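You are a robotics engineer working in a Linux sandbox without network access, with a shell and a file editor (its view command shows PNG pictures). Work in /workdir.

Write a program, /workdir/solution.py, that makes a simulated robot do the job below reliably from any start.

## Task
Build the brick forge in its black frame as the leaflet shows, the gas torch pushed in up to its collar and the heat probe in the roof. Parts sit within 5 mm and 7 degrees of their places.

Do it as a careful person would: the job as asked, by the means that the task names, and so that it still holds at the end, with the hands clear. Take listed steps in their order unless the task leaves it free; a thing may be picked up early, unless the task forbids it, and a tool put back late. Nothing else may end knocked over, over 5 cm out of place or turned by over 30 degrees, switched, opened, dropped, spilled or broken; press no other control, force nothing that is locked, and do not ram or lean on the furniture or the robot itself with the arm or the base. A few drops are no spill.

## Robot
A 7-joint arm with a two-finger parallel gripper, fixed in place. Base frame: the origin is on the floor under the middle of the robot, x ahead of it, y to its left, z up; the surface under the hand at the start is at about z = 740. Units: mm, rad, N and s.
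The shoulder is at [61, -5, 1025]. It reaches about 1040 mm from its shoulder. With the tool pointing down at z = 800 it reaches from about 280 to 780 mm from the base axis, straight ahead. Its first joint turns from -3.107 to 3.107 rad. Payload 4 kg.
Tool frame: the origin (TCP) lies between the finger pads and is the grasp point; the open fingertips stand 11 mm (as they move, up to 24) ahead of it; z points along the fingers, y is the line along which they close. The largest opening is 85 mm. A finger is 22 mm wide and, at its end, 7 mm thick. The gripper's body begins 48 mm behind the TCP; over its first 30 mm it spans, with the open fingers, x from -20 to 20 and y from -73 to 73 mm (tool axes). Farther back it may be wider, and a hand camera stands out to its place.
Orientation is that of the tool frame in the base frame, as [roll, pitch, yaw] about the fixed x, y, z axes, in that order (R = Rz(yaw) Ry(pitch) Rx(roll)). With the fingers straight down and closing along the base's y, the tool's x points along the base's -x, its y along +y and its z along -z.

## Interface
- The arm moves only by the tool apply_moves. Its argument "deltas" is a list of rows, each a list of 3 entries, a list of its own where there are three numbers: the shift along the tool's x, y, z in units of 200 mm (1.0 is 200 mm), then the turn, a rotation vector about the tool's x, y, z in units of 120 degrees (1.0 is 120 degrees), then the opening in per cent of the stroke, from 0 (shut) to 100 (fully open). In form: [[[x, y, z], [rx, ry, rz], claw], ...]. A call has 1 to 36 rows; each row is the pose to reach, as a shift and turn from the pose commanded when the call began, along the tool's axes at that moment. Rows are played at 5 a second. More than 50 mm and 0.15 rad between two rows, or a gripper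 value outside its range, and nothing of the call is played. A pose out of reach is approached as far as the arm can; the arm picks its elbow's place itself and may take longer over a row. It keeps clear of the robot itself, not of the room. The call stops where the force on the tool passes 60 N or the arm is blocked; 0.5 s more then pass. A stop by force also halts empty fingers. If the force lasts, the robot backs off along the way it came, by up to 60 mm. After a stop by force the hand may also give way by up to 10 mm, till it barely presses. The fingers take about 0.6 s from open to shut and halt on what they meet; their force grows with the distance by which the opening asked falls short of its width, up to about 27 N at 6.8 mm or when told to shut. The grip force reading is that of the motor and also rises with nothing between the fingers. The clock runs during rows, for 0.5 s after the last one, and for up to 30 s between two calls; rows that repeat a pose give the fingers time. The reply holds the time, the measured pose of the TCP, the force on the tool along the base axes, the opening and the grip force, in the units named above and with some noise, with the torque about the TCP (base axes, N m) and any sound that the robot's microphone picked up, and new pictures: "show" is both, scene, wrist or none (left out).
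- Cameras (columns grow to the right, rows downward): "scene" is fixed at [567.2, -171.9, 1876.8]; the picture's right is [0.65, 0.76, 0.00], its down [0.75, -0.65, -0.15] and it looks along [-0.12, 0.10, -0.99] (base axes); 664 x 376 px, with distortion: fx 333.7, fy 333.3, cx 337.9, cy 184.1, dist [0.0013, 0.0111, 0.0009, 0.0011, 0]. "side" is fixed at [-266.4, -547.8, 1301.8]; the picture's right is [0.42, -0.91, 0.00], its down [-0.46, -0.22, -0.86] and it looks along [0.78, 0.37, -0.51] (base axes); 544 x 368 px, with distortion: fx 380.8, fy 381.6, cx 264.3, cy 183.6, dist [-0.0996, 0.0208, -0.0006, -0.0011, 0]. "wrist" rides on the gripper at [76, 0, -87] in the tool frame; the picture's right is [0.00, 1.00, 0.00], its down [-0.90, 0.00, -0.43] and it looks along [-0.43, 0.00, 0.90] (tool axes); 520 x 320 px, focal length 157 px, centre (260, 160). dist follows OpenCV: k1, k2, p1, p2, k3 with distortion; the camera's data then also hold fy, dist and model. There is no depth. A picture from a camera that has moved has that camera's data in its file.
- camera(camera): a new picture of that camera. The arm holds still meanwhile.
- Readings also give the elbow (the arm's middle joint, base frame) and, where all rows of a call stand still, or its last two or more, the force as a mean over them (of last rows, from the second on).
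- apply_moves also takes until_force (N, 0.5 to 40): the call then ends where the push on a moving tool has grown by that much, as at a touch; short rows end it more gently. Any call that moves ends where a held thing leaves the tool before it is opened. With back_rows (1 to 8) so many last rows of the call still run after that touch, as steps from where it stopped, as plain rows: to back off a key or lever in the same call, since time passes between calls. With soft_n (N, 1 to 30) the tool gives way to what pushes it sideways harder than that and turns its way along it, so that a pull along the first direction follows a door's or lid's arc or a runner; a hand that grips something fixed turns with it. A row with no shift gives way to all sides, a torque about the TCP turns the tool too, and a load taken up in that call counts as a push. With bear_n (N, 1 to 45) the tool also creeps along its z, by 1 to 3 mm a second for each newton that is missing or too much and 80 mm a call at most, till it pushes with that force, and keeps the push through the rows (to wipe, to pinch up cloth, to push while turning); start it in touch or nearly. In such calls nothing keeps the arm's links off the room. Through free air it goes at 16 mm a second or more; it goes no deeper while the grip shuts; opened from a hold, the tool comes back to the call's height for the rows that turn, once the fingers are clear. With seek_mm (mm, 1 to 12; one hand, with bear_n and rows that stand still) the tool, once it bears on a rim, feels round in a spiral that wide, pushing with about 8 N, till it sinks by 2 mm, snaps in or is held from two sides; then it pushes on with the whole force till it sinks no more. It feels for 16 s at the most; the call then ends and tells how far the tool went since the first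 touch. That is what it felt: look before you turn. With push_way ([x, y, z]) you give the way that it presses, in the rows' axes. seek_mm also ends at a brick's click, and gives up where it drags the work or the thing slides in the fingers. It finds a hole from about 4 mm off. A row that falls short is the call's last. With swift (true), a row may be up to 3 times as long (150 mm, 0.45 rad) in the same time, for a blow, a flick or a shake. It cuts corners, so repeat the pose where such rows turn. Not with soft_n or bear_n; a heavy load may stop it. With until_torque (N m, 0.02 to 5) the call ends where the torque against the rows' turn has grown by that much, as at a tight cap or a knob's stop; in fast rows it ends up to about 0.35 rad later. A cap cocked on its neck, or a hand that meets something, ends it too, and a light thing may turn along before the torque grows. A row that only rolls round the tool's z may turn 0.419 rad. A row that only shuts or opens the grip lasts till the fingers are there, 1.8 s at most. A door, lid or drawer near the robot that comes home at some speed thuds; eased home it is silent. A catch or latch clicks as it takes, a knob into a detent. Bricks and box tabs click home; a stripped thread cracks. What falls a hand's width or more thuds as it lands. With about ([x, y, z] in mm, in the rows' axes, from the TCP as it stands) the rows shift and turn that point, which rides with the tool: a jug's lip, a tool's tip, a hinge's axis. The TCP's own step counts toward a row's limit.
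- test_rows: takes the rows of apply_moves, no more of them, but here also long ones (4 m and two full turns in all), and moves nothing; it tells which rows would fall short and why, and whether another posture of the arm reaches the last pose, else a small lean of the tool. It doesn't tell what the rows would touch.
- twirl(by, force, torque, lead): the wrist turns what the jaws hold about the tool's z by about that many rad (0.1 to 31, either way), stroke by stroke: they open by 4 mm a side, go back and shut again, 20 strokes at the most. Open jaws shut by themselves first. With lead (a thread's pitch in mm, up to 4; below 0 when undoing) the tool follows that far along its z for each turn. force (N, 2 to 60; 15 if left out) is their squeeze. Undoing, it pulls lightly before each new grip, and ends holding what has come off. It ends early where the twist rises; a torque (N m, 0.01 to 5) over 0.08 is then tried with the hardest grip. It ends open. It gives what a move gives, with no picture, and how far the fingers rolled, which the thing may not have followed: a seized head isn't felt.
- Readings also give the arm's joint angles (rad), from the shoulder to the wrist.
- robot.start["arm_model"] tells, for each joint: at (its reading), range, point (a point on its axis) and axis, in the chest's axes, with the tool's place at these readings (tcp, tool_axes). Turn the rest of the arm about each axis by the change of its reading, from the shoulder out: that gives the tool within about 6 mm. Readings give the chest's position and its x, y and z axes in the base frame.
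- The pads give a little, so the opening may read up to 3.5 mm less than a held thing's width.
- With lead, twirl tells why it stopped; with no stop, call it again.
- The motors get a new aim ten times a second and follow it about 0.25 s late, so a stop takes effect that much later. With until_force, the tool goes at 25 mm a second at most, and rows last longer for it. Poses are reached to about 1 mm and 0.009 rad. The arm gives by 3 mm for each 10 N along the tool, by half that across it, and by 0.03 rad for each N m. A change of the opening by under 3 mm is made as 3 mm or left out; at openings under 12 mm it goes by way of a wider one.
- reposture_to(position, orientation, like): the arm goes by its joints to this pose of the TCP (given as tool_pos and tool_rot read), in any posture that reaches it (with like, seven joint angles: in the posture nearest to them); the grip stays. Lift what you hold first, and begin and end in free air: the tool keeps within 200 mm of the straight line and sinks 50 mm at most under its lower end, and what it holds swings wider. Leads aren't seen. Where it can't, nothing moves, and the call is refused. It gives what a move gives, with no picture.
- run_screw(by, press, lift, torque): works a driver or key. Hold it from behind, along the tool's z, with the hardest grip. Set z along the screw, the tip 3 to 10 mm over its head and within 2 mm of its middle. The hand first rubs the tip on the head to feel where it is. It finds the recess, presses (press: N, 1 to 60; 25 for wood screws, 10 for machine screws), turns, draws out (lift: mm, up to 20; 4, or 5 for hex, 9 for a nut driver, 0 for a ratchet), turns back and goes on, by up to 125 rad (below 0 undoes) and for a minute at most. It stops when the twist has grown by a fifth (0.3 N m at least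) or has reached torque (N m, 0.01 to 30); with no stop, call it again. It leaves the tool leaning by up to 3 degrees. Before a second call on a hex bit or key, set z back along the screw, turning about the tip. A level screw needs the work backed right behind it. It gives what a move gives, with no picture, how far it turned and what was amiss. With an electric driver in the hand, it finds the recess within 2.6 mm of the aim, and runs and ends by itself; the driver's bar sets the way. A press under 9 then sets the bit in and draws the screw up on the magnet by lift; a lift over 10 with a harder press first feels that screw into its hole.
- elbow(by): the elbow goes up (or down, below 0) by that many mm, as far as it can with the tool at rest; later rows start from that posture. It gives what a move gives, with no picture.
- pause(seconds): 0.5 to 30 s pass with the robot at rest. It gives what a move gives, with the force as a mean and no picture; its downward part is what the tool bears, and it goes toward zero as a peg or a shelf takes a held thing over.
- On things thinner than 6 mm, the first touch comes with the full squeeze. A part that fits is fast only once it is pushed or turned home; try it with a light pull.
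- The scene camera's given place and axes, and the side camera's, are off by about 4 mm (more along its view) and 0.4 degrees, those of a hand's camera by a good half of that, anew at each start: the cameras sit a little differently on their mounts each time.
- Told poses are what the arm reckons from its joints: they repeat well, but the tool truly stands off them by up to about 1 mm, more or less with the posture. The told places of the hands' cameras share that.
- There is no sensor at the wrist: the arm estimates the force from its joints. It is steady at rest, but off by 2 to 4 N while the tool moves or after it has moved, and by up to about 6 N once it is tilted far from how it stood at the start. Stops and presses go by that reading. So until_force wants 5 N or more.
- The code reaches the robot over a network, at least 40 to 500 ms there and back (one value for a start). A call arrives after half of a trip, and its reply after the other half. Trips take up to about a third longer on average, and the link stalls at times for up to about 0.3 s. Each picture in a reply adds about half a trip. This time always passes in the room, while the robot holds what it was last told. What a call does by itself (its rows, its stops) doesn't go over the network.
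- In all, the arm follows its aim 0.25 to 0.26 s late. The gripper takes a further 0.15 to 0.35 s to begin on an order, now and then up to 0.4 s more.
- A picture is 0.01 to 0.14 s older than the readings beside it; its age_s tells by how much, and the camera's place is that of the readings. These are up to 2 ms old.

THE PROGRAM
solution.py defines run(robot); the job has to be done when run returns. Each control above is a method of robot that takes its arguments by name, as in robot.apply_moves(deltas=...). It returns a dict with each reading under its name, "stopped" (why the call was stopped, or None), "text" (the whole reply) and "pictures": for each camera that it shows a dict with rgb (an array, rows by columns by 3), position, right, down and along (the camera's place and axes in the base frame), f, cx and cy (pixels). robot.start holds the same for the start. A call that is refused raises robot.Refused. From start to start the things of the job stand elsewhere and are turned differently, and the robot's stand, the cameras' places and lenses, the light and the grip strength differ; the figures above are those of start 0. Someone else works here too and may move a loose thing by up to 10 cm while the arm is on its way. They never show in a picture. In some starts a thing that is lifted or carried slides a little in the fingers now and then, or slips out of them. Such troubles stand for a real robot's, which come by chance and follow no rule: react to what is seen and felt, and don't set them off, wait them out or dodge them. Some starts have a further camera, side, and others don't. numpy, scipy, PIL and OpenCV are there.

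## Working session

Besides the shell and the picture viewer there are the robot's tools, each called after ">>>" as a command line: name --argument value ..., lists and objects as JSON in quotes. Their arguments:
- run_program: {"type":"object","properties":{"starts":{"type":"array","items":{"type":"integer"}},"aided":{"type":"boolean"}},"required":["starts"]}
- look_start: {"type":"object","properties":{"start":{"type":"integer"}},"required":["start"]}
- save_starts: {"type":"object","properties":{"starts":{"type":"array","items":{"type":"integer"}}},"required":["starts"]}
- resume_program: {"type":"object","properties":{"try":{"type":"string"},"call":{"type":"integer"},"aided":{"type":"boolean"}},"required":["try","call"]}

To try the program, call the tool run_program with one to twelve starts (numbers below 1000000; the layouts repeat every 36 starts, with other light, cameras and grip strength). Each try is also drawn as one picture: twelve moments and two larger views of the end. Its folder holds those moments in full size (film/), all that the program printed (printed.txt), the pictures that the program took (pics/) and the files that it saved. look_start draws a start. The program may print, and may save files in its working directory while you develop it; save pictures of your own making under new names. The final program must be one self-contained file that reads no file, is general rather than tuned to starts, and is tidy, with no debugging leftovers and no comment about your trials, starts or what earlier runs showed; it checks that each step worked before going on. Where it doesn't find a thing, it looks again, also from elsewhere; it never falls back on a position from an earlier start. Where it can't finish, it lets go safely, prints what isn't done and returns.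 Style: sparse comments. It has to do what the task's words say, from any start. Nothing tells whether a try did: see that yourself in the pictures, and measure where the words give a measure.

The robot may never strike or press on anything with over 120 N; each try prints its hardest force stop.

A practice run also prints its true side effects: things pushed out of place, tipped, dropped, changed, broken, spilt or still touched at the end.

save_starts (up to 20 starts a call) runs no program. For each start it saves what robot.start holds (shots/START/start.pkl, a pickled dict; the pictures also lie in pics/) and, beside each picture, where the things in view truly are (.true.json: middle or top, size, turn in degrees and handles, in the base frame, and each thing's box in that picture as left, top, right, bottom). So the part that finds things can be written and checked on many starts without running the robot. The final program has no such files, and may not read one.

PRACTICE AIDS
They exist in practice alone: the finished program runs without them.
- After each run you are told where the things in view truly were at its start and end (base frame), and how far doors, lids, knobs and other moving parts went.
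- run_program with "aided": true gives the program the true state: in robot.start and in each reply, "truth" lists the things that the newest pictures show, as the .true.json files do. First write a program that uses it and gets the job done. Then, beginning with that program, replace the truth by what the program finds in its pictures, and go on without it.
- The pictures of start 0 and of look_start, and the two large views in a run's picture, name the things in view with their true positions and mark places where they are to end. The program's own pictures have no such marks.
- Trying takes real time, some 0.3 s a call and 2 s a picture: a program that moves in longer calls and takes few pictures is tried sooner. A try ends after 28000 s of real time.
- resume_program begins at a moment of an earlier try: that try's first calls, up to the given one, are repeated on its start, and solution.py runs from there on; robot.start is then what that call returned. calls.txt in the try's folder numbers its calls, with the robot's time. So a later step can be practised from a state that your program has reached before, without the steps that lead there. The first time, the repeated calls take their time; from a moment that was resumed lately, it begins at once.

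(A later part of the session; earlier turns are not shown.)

View /tmp/m0.png

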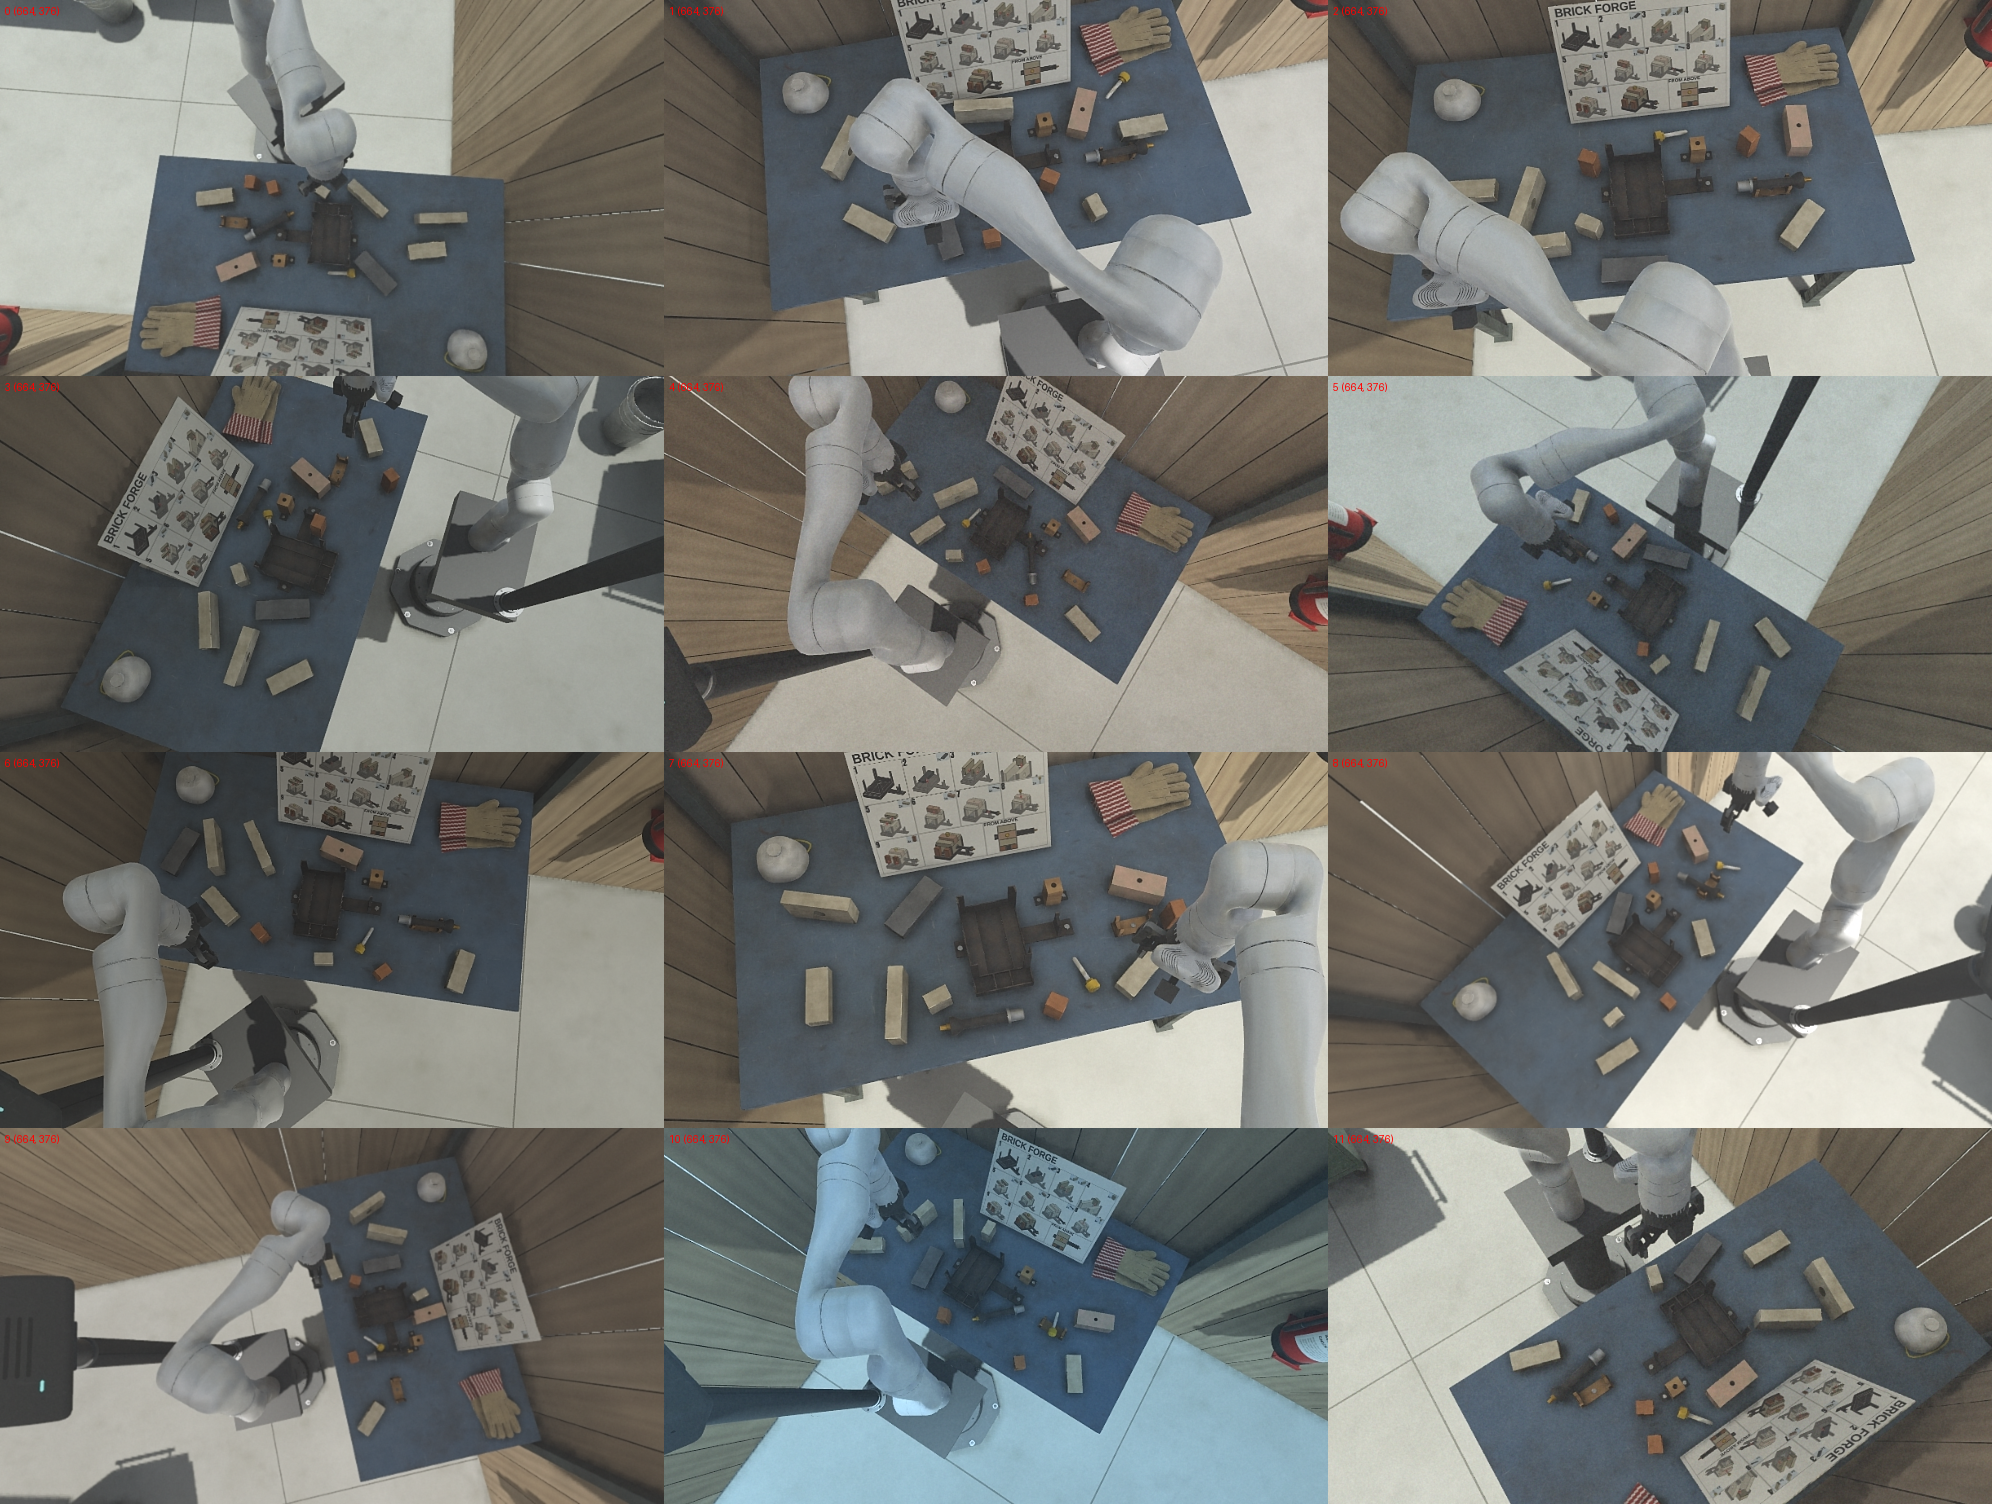

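View /tmp/m1.png

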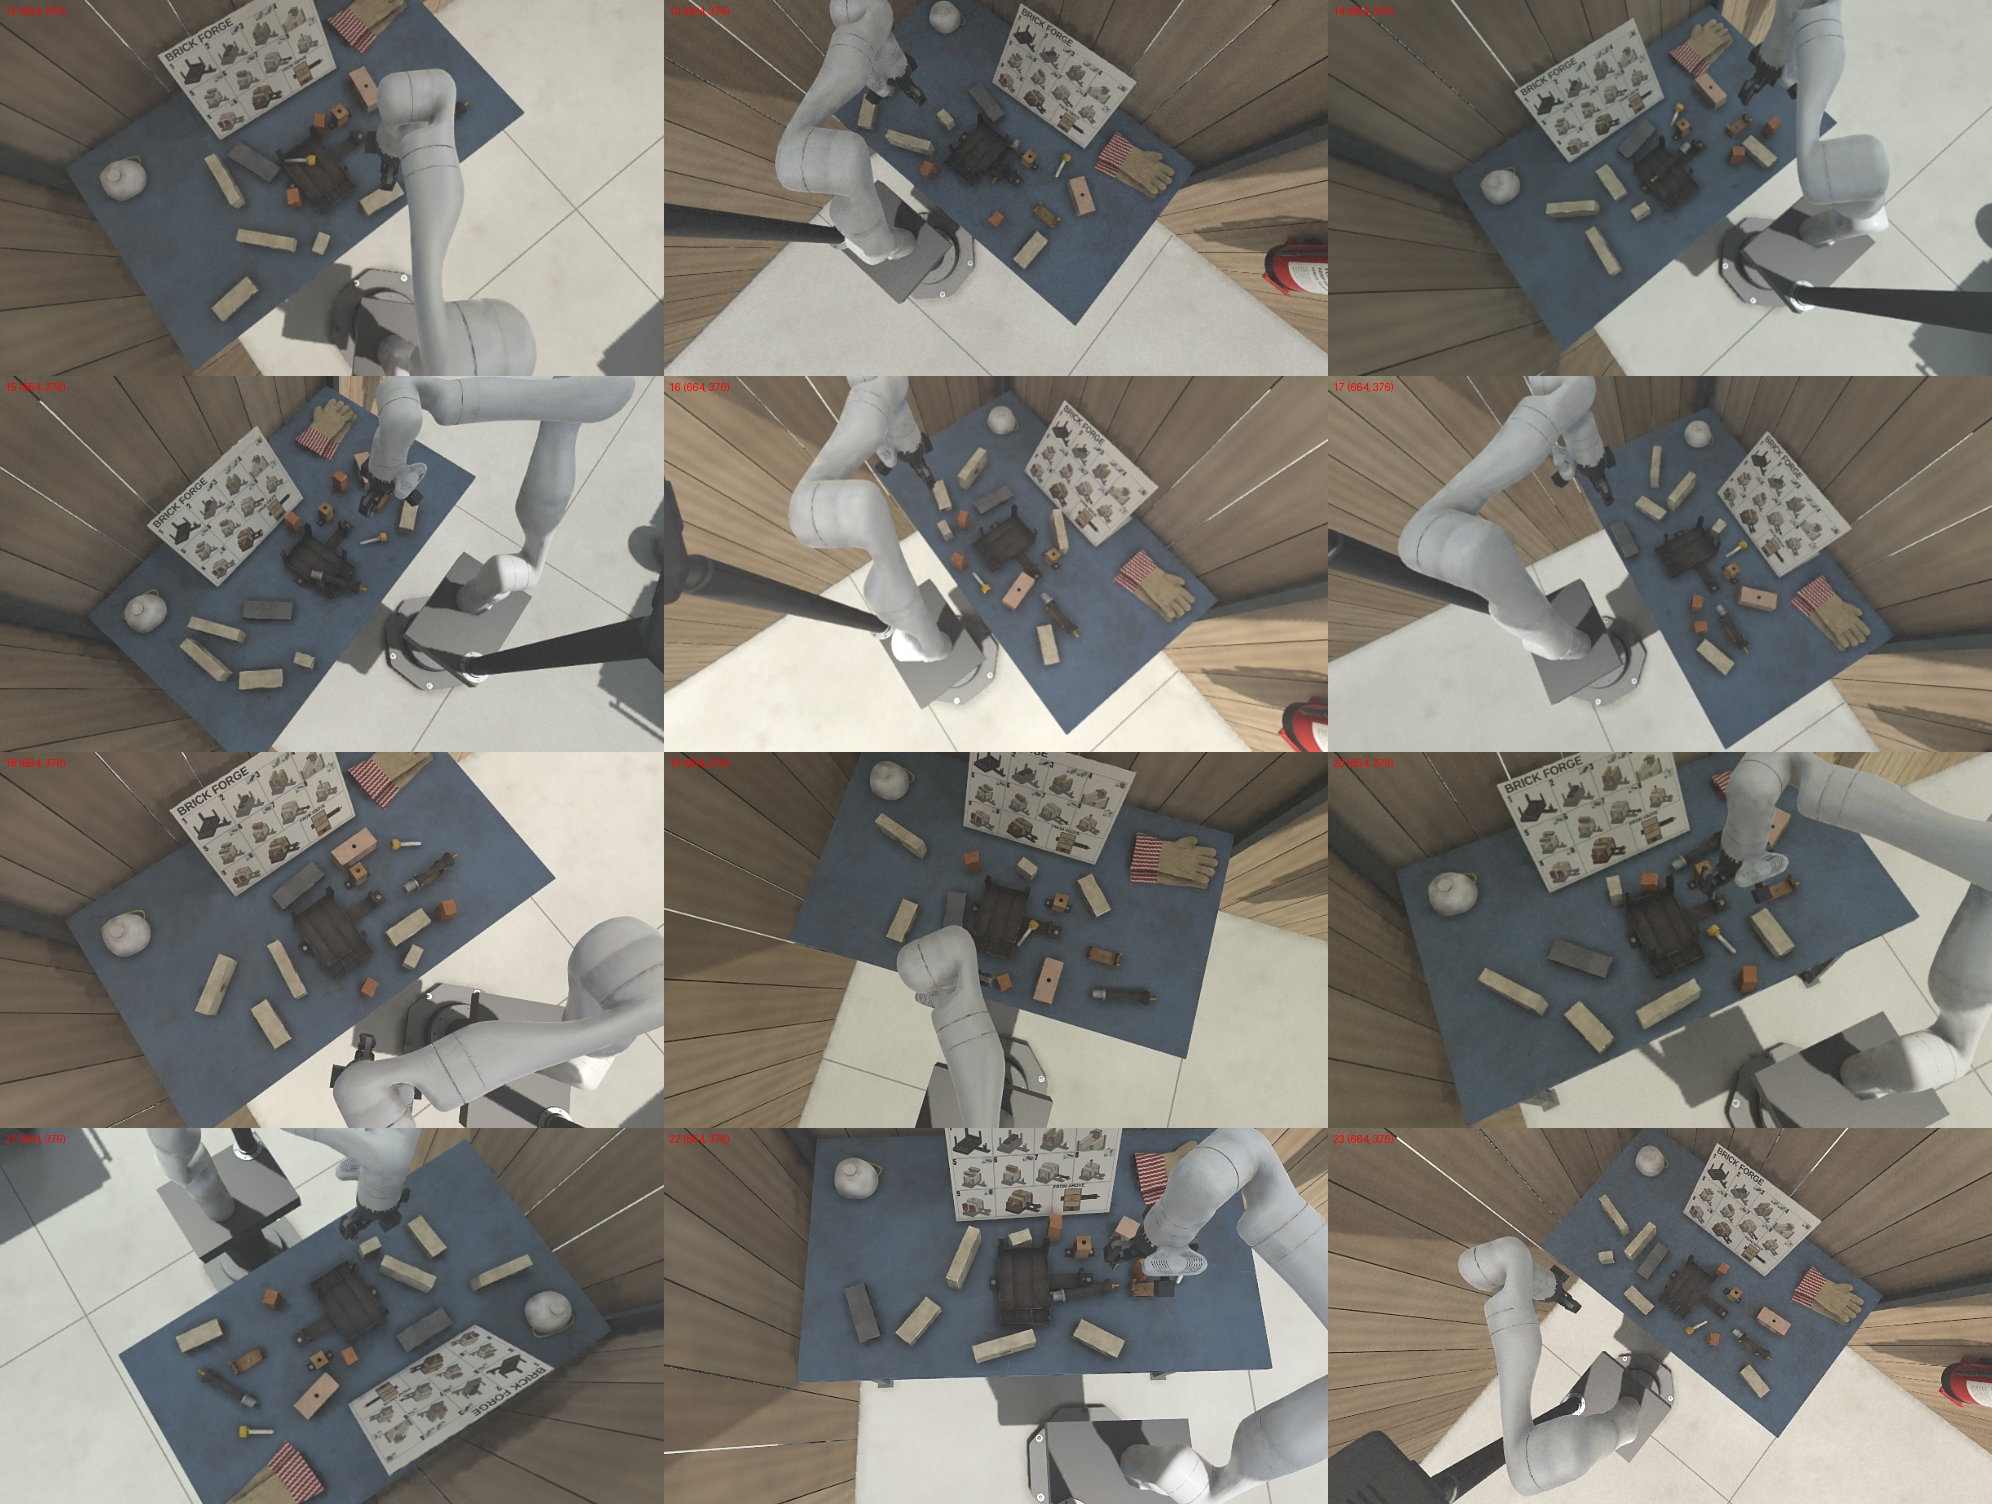

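View /tmp/m2.png

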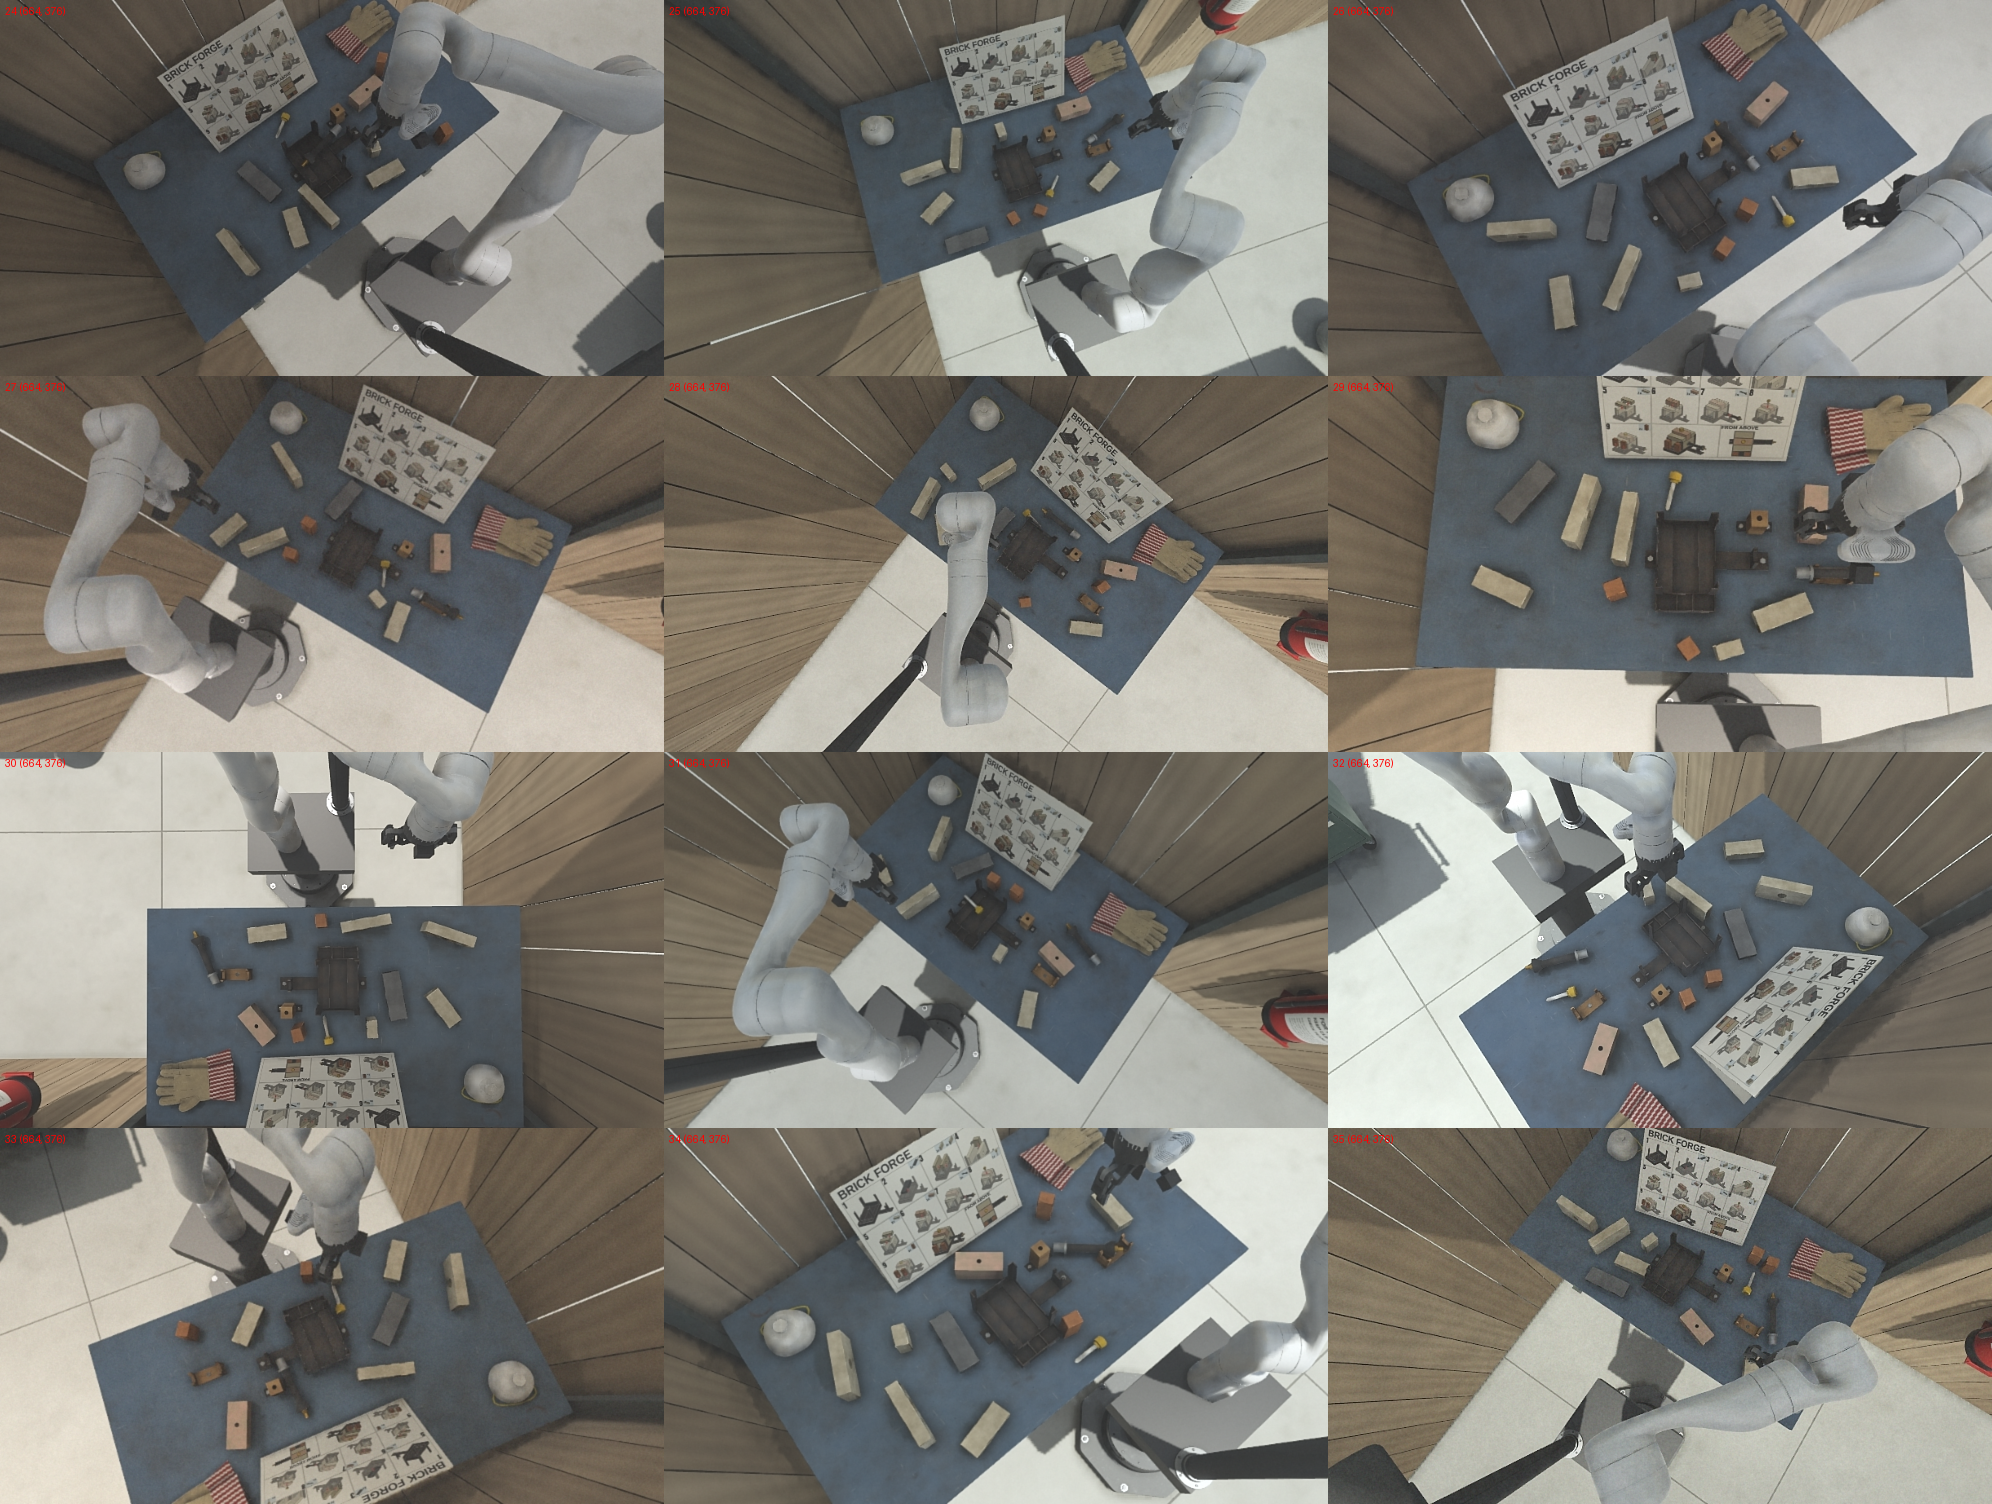

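```bash
cd /workdir; python3 -c "
import json,glob,collections
D=collections.defaultdict(list)
for s in range(36):
    seen={}
    for f in glob.glob(f'shots/{s}/pics/*.true.json'):
        for t in json.load(open(f))['things']:
            seen[(t['name'],tuple(t['centre']))]=t
    for k,t in seen.items(): D[t['name']].append((s,t))
for n,l in D.items():
    print(n,len(l),collections.Counter((tuple(t['size']),t['tilt'] if n not in('gas torch','heat probe') else 0, tuple(t['foot_top_z']) if n not in('gas torch','heat probe') else 0) for s,t in l), set(k for s,t in l for k in t))
    import numpy as np
    r=[np.hypot(*t['centre'][:2]) for s,t in l]; print('   r',min(r),max(r))
for n in ('gas torch','heat probe'):
    for s,t in D[n]: print(n[-5:],s,t['centre'],t['yaw'],t['tilt'],t['foot_top_z'])
"
```

```text
hearth slab 36 Counter({((55.0, 152.0, 22.0), 0, (740.0, 762.0)): 36}) {'size', 'yaw', 'centre', 'box', 'tilt', 'foot_top_z', 'name'}
   r 309.4834405909305 814.3003131523407
plain wall brick 36 Counter({((32.0, 152.0, 76.0), 0, (740.0, 816.0)): 36}) {'size', 'yaw', 'centre', 'box', 'tilt', 'foot_top_z', 'name'}
   r 390.5188855868561 885.0773977455304
drilled wall brick 36 Counter({((32.0, 152.0, 76.0), 0, (740.0, 816.0)): 36}) {'size', 'yaw', 'centre', 'box', 'tilt', 'foot_top_z', 'name'}
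   r 470.06382545352284 919.9744561671264
back brick 36 Counter({((54.0, 32.0, 60.0), 0, (740.0, 799.0)): 36}) {'size', 'yaw', 'centre', 'box', 'tilt', 'foot_top_z', 'name'}
   r 286.4349838968697 809.0444981581668
roof brick 72 Counter({((121.0, 48.0, 32.0), 0, (740.0, 772.0)): 72}) {'size', 'yaw', 'centre', 'box', 'tilt', 'foot_top_z', 'name'}
   r 356.4828186603107 799.4623193121737
door brick 72 Counter({((40.0, 32.0, 82.0), 0, (740.0, 822.0)): 72}) {'size', 'yaw', 'centre', 'box', 'tilt', 'foot_top_z', 'name'}
   r 308.8122406900348 817.0006119948748
drilled roof brick 36 Counter({((121.0, 52.0, 52.0), 0, (740.0, 792.0)): 36}) {'size', 'yaw', 'centre', 'box', 'tilt', 'foot_top_z', 'name'}
   r 341.67235767618075 836.6122160236486
gas torch 36 Counter({((180.0, 41.0, 41.0), 0, 0): 36}) {'size', 'yaw', 'centre', 'box', 'tilt', 'foot_top_z', 'name'}
   r 366.824208579532 764.139385190948
heat probe 36 Counter({((28.0, 28.0, 89.0), 0, 0): 36}) {'size', 'yaw', 'centre', 'box', 'tilt', 'foot_top_z', 'name'}
   r 315.9952531289038 758.0455131454839
leaflet 1 Counter({((420.0, 193.0, 265.0), 0, (740.0, 1005.0)): 1}) {'size', 'yaw', 'centre', 'box', 'tilt', 'foot_top_z', 'name'}
   r 790.9696580779821 790.9696580779821
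work gloves 1 Counter({((270.0, 161.0, 26.0), 0, (740.0, 766.0)): 1}) {'size', 'yaw', 'centre', 'box', 'tilt', 'foot_top_z', 'name'}
   r 799.5805150202199 799.5805150202199
torch 0 [389.0, -312.0, 759.0] 78.0 2 [735.0, 782.0]
torch 1 [495.0, -165.0, 776.0] -90.0 0 [755.0, 796.0]
torch 2 [545.0, -215.0, 776.0] -90.0 0 [755.0, 796.0]
torch 3 [753.0, 130.0, 759.0] 82.0 2 [735.0, 782.0]
torch 4 [477.0, -92.0, 761.0] 37.0 4 [734.0, 788.0]
torch 5 [445.0, -215.0, 776.0] -90.0 0 [755.0, 796.0]
torch 6 [679.0, 92.0, 776.0] -45.0 0 [755.0, 796.0]
torch 7 [302.0, 263.0, 759.0] 133.0 2 [735.0, 782.0]
torch 8 [467.0, 4.0, 759.0] -172.0 2 [735.0, 782.0]
torch 9 [548.0, 26.0, 759.0] -4.0 2 [735.0, 782.0]
torch 10 [392.0, -31.0, 759.0] 135.0 2 [735.0, 782.0]
torch 11 [491.0, -229.0, 759.0] -79.0 2 [735.0, 782.0]
torch 12 [-22.0, -670.0, 759.0] -135.0 2 [735.0, 782.0]
torch 13 [499.0, -85.0, 759.0] -169.0 23 [729.0, 788.0]
torch 14 [533.0, 218.0, 778.0] 97.0 3 [753.0, 802.0]
torch 15 [420.0, 220.0, 777.0] -159.0 0 [756.0, 797.0]
torch 16 [445.0, -165.0, 776.0] -90.0 0 [755.0, 796.0]
torch 17 [545.0, -215.0, 776.0] -90.0 0 [755.0, 796.0]
torch 18 [339.0, -431.0, 776.0] -135.0 0 [755.0, 796.0]
torch 19 [500.0, -242.0, 759.0] -79.0 2 [735.0, 782.0]
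torch 20 [732.0, 76.0, 759.0] -81.0 2 [735.0, 782.0]
torch 21 [528.0, -246.0, 759.0] -154.0 2 [735.0, 782.0]
torch 22 [491.0, 104.0, 759.0] -81.0 2 [735.0, 782.0]
torch 23 [545.0, -215.0, 776.0] -90.0 0 [755.0, 796.0]
torch 24 [597.0, 66.0, 778.0] 100.0 3 [753.0, 802.0]
torch 25 [612.0, -265.0, 759.0] -72.0 2 [735.0, 782.0]
torch 26 [657.0, 225.0, 759.0] 49.0 2 [735.0, 782.0]
torch 27 [545.0, -515.0, 776.0] -90.0 0 [755.0, 796.0]
torch 28 [724.0, 67.0, 759.0] 89.0 2 [735.0, 782.0]
torch 29 [445.0, -165.0, 776.0] -90.0 0 [755.0, 796.0]
torch 30 [441.0, -261.0, 759.0] -158.0 2 [735.0, 782.0]
torch 31 [719.0, -248.0, 759.0] 75.0 2 [735.0, 782.0]
torch 32 [332.0, -156.0, 759.0] -115.0 2 [735.0, 782.0]
torch 33 [436.0, -372.0, 759.0] -40.0 1 [737.0, 782.0]
torch 34 [495.0, -11.0, 763.0] -134.0 6 [733.0, 794.0]
torch 35 [663.0, -168.0, 759.0] 30.0 2 [735.0, 782.0]
probe 0 [662.0, -235.0, 750.0] 154.0 82 [726.0, 775.0]
probe 1 [689.0, -219.0, 750.0] 19.0 82 [727.0, 774.0]
probe 2 [721.0, 12.0, 750.0] -170.0 82 [729.0, 771.0]
probe 3 [682.0, 175.0, 750.0] 31.0 83 [728.0, 772.0]
probe 4 [487.0, 167.0, 750.0] -96.0 82 [730.0, 771.0]
probe 5 [580.0, -194.0, 750.0] 48.0 82 [726.0, 774.0]
probe 6 [504.0, 164.0, 750.0] -71.0 82 [726.0, 775.0]
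probe 7 [514.0, 133.0, 750.0] -48.0 82 [727.0, 774.0]
probe 8 [434.0, -120.0, 750.0] 122.0 82 [730.0, 770.0]
probe 9 [498.0, 82.0, 750.0] 19.0 82 [727.0, 773.0]
probe 10 [464.0, -210.0, 754.0] -80.0 77 [728.0, 780.0]
probe 11 [740.0, -42.0, 750.0] -57.0 82 [726.0, 775.0]
probe 12 [386.0, -489.0, 767.0] 97.0 87 [748.0, 786.0]
probe 13 [618.0, -245.0, 750.0] 102.0 82 [730.0, 771.0]
probe 14 [670.0, 82.0, 750.0] 21.0 82 [725.0, 776.0]
probe 15 [423.0, 28.0, 750.0] -44.0 82 [725.0, 776.0]
probe 16 [302.0, 93.0, 750.0] 3.0 82 [726.0, 774.0]
probe 17 [726.0, 24.0, 750.0] 97.0 82 [726.0, 774.0]
probe 18 [415.0, -514.0, 750.0] 106.0 82 [731.0, 770.0]
probe 19 [595.0, 71.0, 753.0] 71.0 78 [728.0, 778.0]
probe 20 [479.0, 136.0, 750.0] 108.0 82 [730.0, 771.0]
probe 21 [671.0, -241.0, 750.0] -34.0 82 [730.0, 771.0]
probe 22 [547.0, -167.0, 750.0] 59.0 82 [731.0, 770.0]
probe 23 [470.0, -12.0, 750.0] -114.0 82 [730.0, 770.0]
probe 24 [748.0, 123.0, 750.0] 27.0 82 [726.0, 775.0]
probe 25 [468.0, 0.0, 750.0] -135.0 82 [730.0, 771.0]
probe 26 [499.0, 81.0, 750.0] -56.0 82 [727.0, 774.0]
probe 27 [553.0, -325.0, 753.0] 111.0 78 [728.0, 778.0]
probe 28 [673.0, 162.0, 750.0] 167.0 82 [725.0, 776.0]
probe 29 [632.0, 194.0, 750.0] 76.0 82 [731.0, 770.0]
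probe 30 [672.0, 122.0, 750.0] 105.0 82 [726.0, 775.0]
probe 31 [588.0, 150.0, 771.0] -9.0 95 [748.0, 794.0]
probe 32 [422.0, -205.0, 750.0] 156.0 82 [730.0, 771.0]
probe 33 [451.0, -88.0, 750.0] 41.0 82 [727.0, 774.0]
probe 34 [288.0, 171.0, 750.0] 1.0 82 [727.0, 774.0]
probe 35 [734.0, -38.0, 750.0] -83.0 82 [727.0, 774.0]
```

```bash
cd /workdir; grep -l leaflet shots/*/pics/*.true.json; grep -l gloves shots/*/pics/*.true.json; python3 -c "
import json,glob
for f in glob.glob('shots/*/pics/*.true.json'):
    for t in json.load(open(f))['things']:
        if t['name'] in ('leaflet','work gloves'): print(f,t)
"
mkdir -p tools; cat > tools/common.py <<'E'
import numpy as np, cv2, pickle, json, glob
def project(p, X):
    X=np.asarray(X,float); d=X-np.asarray(p['position'])
    x=d@np.asarray(p['right']); y=d@np.asarray(p['down']); z=d@np.asarray(p['along'])
    x=x/z;y=y/z
    if p.get('dist') is not None:
        k1,k2,p1,p2,k3=p['dist']; r2=x*x+y*y; k=1+k1*r2+k2*r2*r2+k3*r2**3
        x,y=x*k+2*p1*x*y+p2*(r2+2*x*x), y*k+p1*(r2+2*y*y)+2*p2*x*y
    return np.stack([p['f']*x+p['cx'],p.get('fy',p['f'])*y+p['cy']],-1)
def ortho(p,x0,x1,y0,y1,z,s=1.0):
    xs=np.arange(x1,x0,-s); ys=np.arange(y1,y0,-s)
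    X,Y=np.meshgrid(xs,ys,indexing='ij')
    uv=project(p,np.stack([X,Y,np.full_like(X,z)],-1)).astype(np.float32)
    return cv2.remap(p['rgb'],uv[...,0]-0.5,uv[...,1]-0.5,cv2.INTER_CUBIC)
def start(s): return pickle.load(open(f'/workdir/shots/{s}/start.pkl','rb'))
def truth(s):
    seen={}
    for f in glob.glob(f'/workdir/shots/{s}/pics/*.true.json'):
        for t in json.load(open(f))['things']: seen[(t['name'],tuple(t['centre']))]=t
    return list(seen.values())
def save(path,rgb): cv2.imwrite(path,np.ascontiguousarray(rgb[...,::-1]))
E
cd tools; python3 -c "
from common import *
T=[]
for s in (9,12,13,14,15,22,24,31,4,10,33,34):
    st=start(s); t=[t for t in truth(s) if t['name']==('heat probe' if s in(12,31) else 'gas torch')][0]
    row=[]
    for c in ('scene','side'):
        p=st['pictures'][c]; u,v=project(p,t['centre']); r=50 if c=='scene' else 70
        im=cv2.getRectSubPix(p['rgb'],(2*r,2*r),(float(u),float(v))); im=cv2.resize(im,(300,300),interpolation=cv2.INTER_CUBIC)
        im=np.clip(im.astype(float)*1.7,0,255).astype(np.uint8)
        cv2.putText(im,str(s),(5,20),0,0.7,(255,255,0),2); row.append(im)
    T.append(np.hstack(row))
save('/tmp/a.png',np.vstack([np.hstack(T[i:i+3]) for i in range(0,12,3)]))
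"
```

```text
shots/5/pics/000_scene.true.json
shots/5/pics/000_side.true.json
shots/5/pics/000_wrist.true.json
shots/8/pics/000_scene.true.json
shots/8/pics/000_side.true.json
shots/8/pics/000_wrist.true.json
shots/8/pics/000_wrist.true.json {'name': 'work gloves', 'centre': [785.0, -152.0, 753.0], 'size': [270.0, 161.0, 26.0], 'yaw': -81.0, 'tilt': 0, 'foot_top_z': [740.0, 766.0], 'box': [208, 198, 286, 246]}
shots/8/pics/000_side.true.json {'name': 'work gloves', 'centre': [785.0, -152.0, 753.0], 'size': [270.0, 161.0, 26.0], 'yaw': -81.0, 'tilt': 0, 'foot_top_z': [740.0, 766.0], 'box': [373, 233, 480, 282]}
shots/8/pics/000_scene.true.json {'name': 'work gloves', 'centre': [785.0, -152.0, 753.0], 'size': [270.0, 161.0, 26.0], 'yaw': -81.0, 'tilt': 0, 'foot_top_z': [740.0, 766.0], 'box': [295, 32, 357, 95]}
shots/5/pics/000_wrist.true.json {'name': 'leaflet', 'centre': [777.0, 148.0, 873.0], 'size': [420.0, 193.0, 265.0], 'yaw': -93.0, 'tilt': 0, 'foot_top_z': [740.0, 1005.0], 'box': [279, 176, 517, 320]}
shots/5/pics/000_side.true.json {'name': 'leaflet', 'centre': [777.0, 148.0, 873.0], 'size': [420.0, 193.0, 265.0], 'yaw': -93.0, 'tilt': 0, 'foot_top_z': [740.0, 1005.0], 'box': [263, 70, 400, 199]}
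shots/5/pics/000_scene.true.json {'name': 'leaflet', 'centre': [777.0, 148.0, 873.0], 'size': [420.0, 193.0, 265.0], 'yaw': -93.0, 'tilt': 0, 'foot_top_z': [740.0, 1005.0], 'box': [174, 253, 351, 377]}
```

View /tmp/a.png

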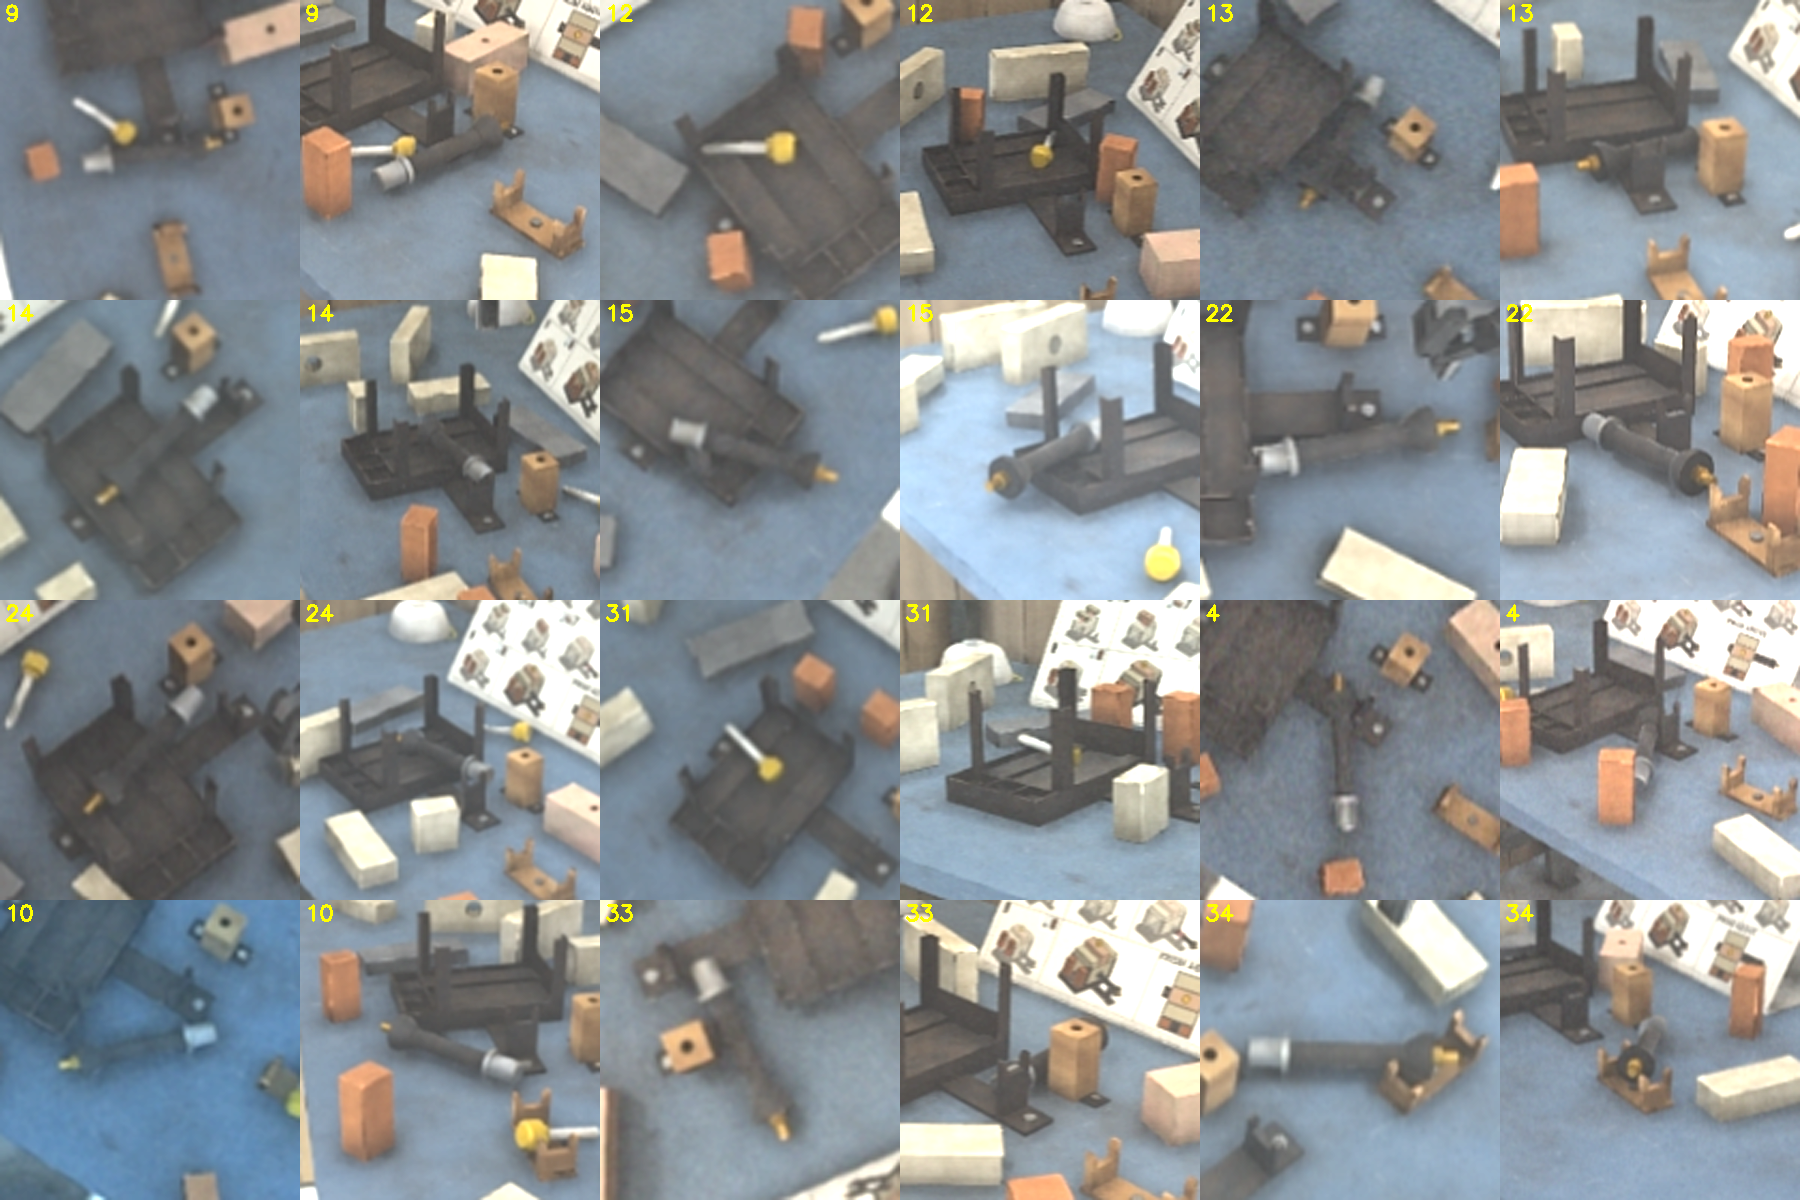

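```bash
cd /workdir; cat > tools/explib.py <<'E'
import numpy as np, pickle
from scipy.spatial.transform import Rotation as Rot
def rpy(v): return Rot.from_euler('xyz',v).as_matrix()
def down(yaw): # tool x along yaw
    c,s=np.cos(yaw),np.sin(yaw); return np.array([[c,s,0],[s,-c,0],[0,0,-1.]])
def aim(z,xh):
    z=np.array(z,float);z/=np.linalg.norm(z);x=np.array(xh,float);x-=z*(x@z);x/=np.linalg.norm(x)
    return np.stack([x,np.cross(z,x),z],1)
CAM=np.array([76,0,-87.])
class A:
    def __init__(s,robot):
        s.r=robot; s.st=robot.start; s.claw=100; s.log=[]
    @property
    def p(s): return np.array(s.st['tool_pos'],float)
    @property
    def R(s): return rpy(s.st['tool_rot'])
    def go(s,p,R=None,claw=None,step=45,**k):
        if claw is not None: s.claw=claw
        while True:
            p0,R0=s.p,s.R; R1=R0 if R is None else R
            d=R0.T@(np.array(p,float)-p0); w=Rot.from_matrix(R0.T@R1).as_rotvec()
            n=max(1,int(np.ceil(max(np.linalg.norm(d)/step,np.linalg.norm(w)/0.14))))
            rows=[[list(d*i/n/200),list(w*i/n/np.radians(120)),s.claw] for i in range(1,min(n,36)+1)]
            s.st=s.r.apply_moves(deltas=rows,**k)
            if s.st['stopped']: print('STOP',s.st['stopped'])
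            if n<=36 or s.st['stopped']: break
        e=np.linalg.norm(s.p-p)
        if e>3: print('short',p,s.p,s.st['text'])
        return s.st
    def shot(s,tag,cam='wrist'):
        r=s.r.camera(camera=cam); d=dict(r['pictures'][cam]); d['tag']=tag; d['tool_pos']=r.get('tool_pos',s.st['tool_pos']); d['tool_rot']=r.get('tool_rot',s.st['tool_rot']); d['truth']=r.get('truth'); d['opening']=r.get('opening')
        s.log.append(d); return r
    def dump(s,n): pickle.dump(s.log,open(n,'wb'))
E
cat > tools/e1.py <<'E'
def run(robot):
    a=A(robot)
    print([k for k in robot.start], dir(robot))
    yaw=np.radians(-3); ex=np.array([np.cos(yaw),np.sin(yaw),0]); ey=np.array([-np.sin(yaw),np.cos(yaw),0])
    c=np.array([777,148,873.]); bot=c-96*ex; bot[2]=740
    up=np.sin(np.radians(30))*ex+np.cos(np.radians(30))*np.array([0,0,1.]); n=np.cross(ey,up); n=n if n[0]<0 else -n
    print(n)
    R=aim(-n+np.array([0,0,-0.25]),[0,0,1])
    a.go([480,100,1100],down(np.pi/2)); a.go([480,100,1100],down(0.0))
    print(a.st['text'])
    a.go(bot+up*170+n*260-R@CAM,R); r=a.shot('all'); print(r['text'], list(r))
    for h,ys in ((235,(150,50,-50,-150)),(155,(-150,-50,50,150)),(85,(150,40,-80))):
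        for y in ys:
            a.go(bot+up*(h+25)+ey*y+n*135-R@CAM,R); a.shot(f'l{h}_{y}')
    print(a.st['text'])
    a.go([480,100,1100],down(0.0))
    a.dump('e1.pkl')
E
cat tools/explib.py tools/e1.py > solution.py
```

```text
(no output)
```

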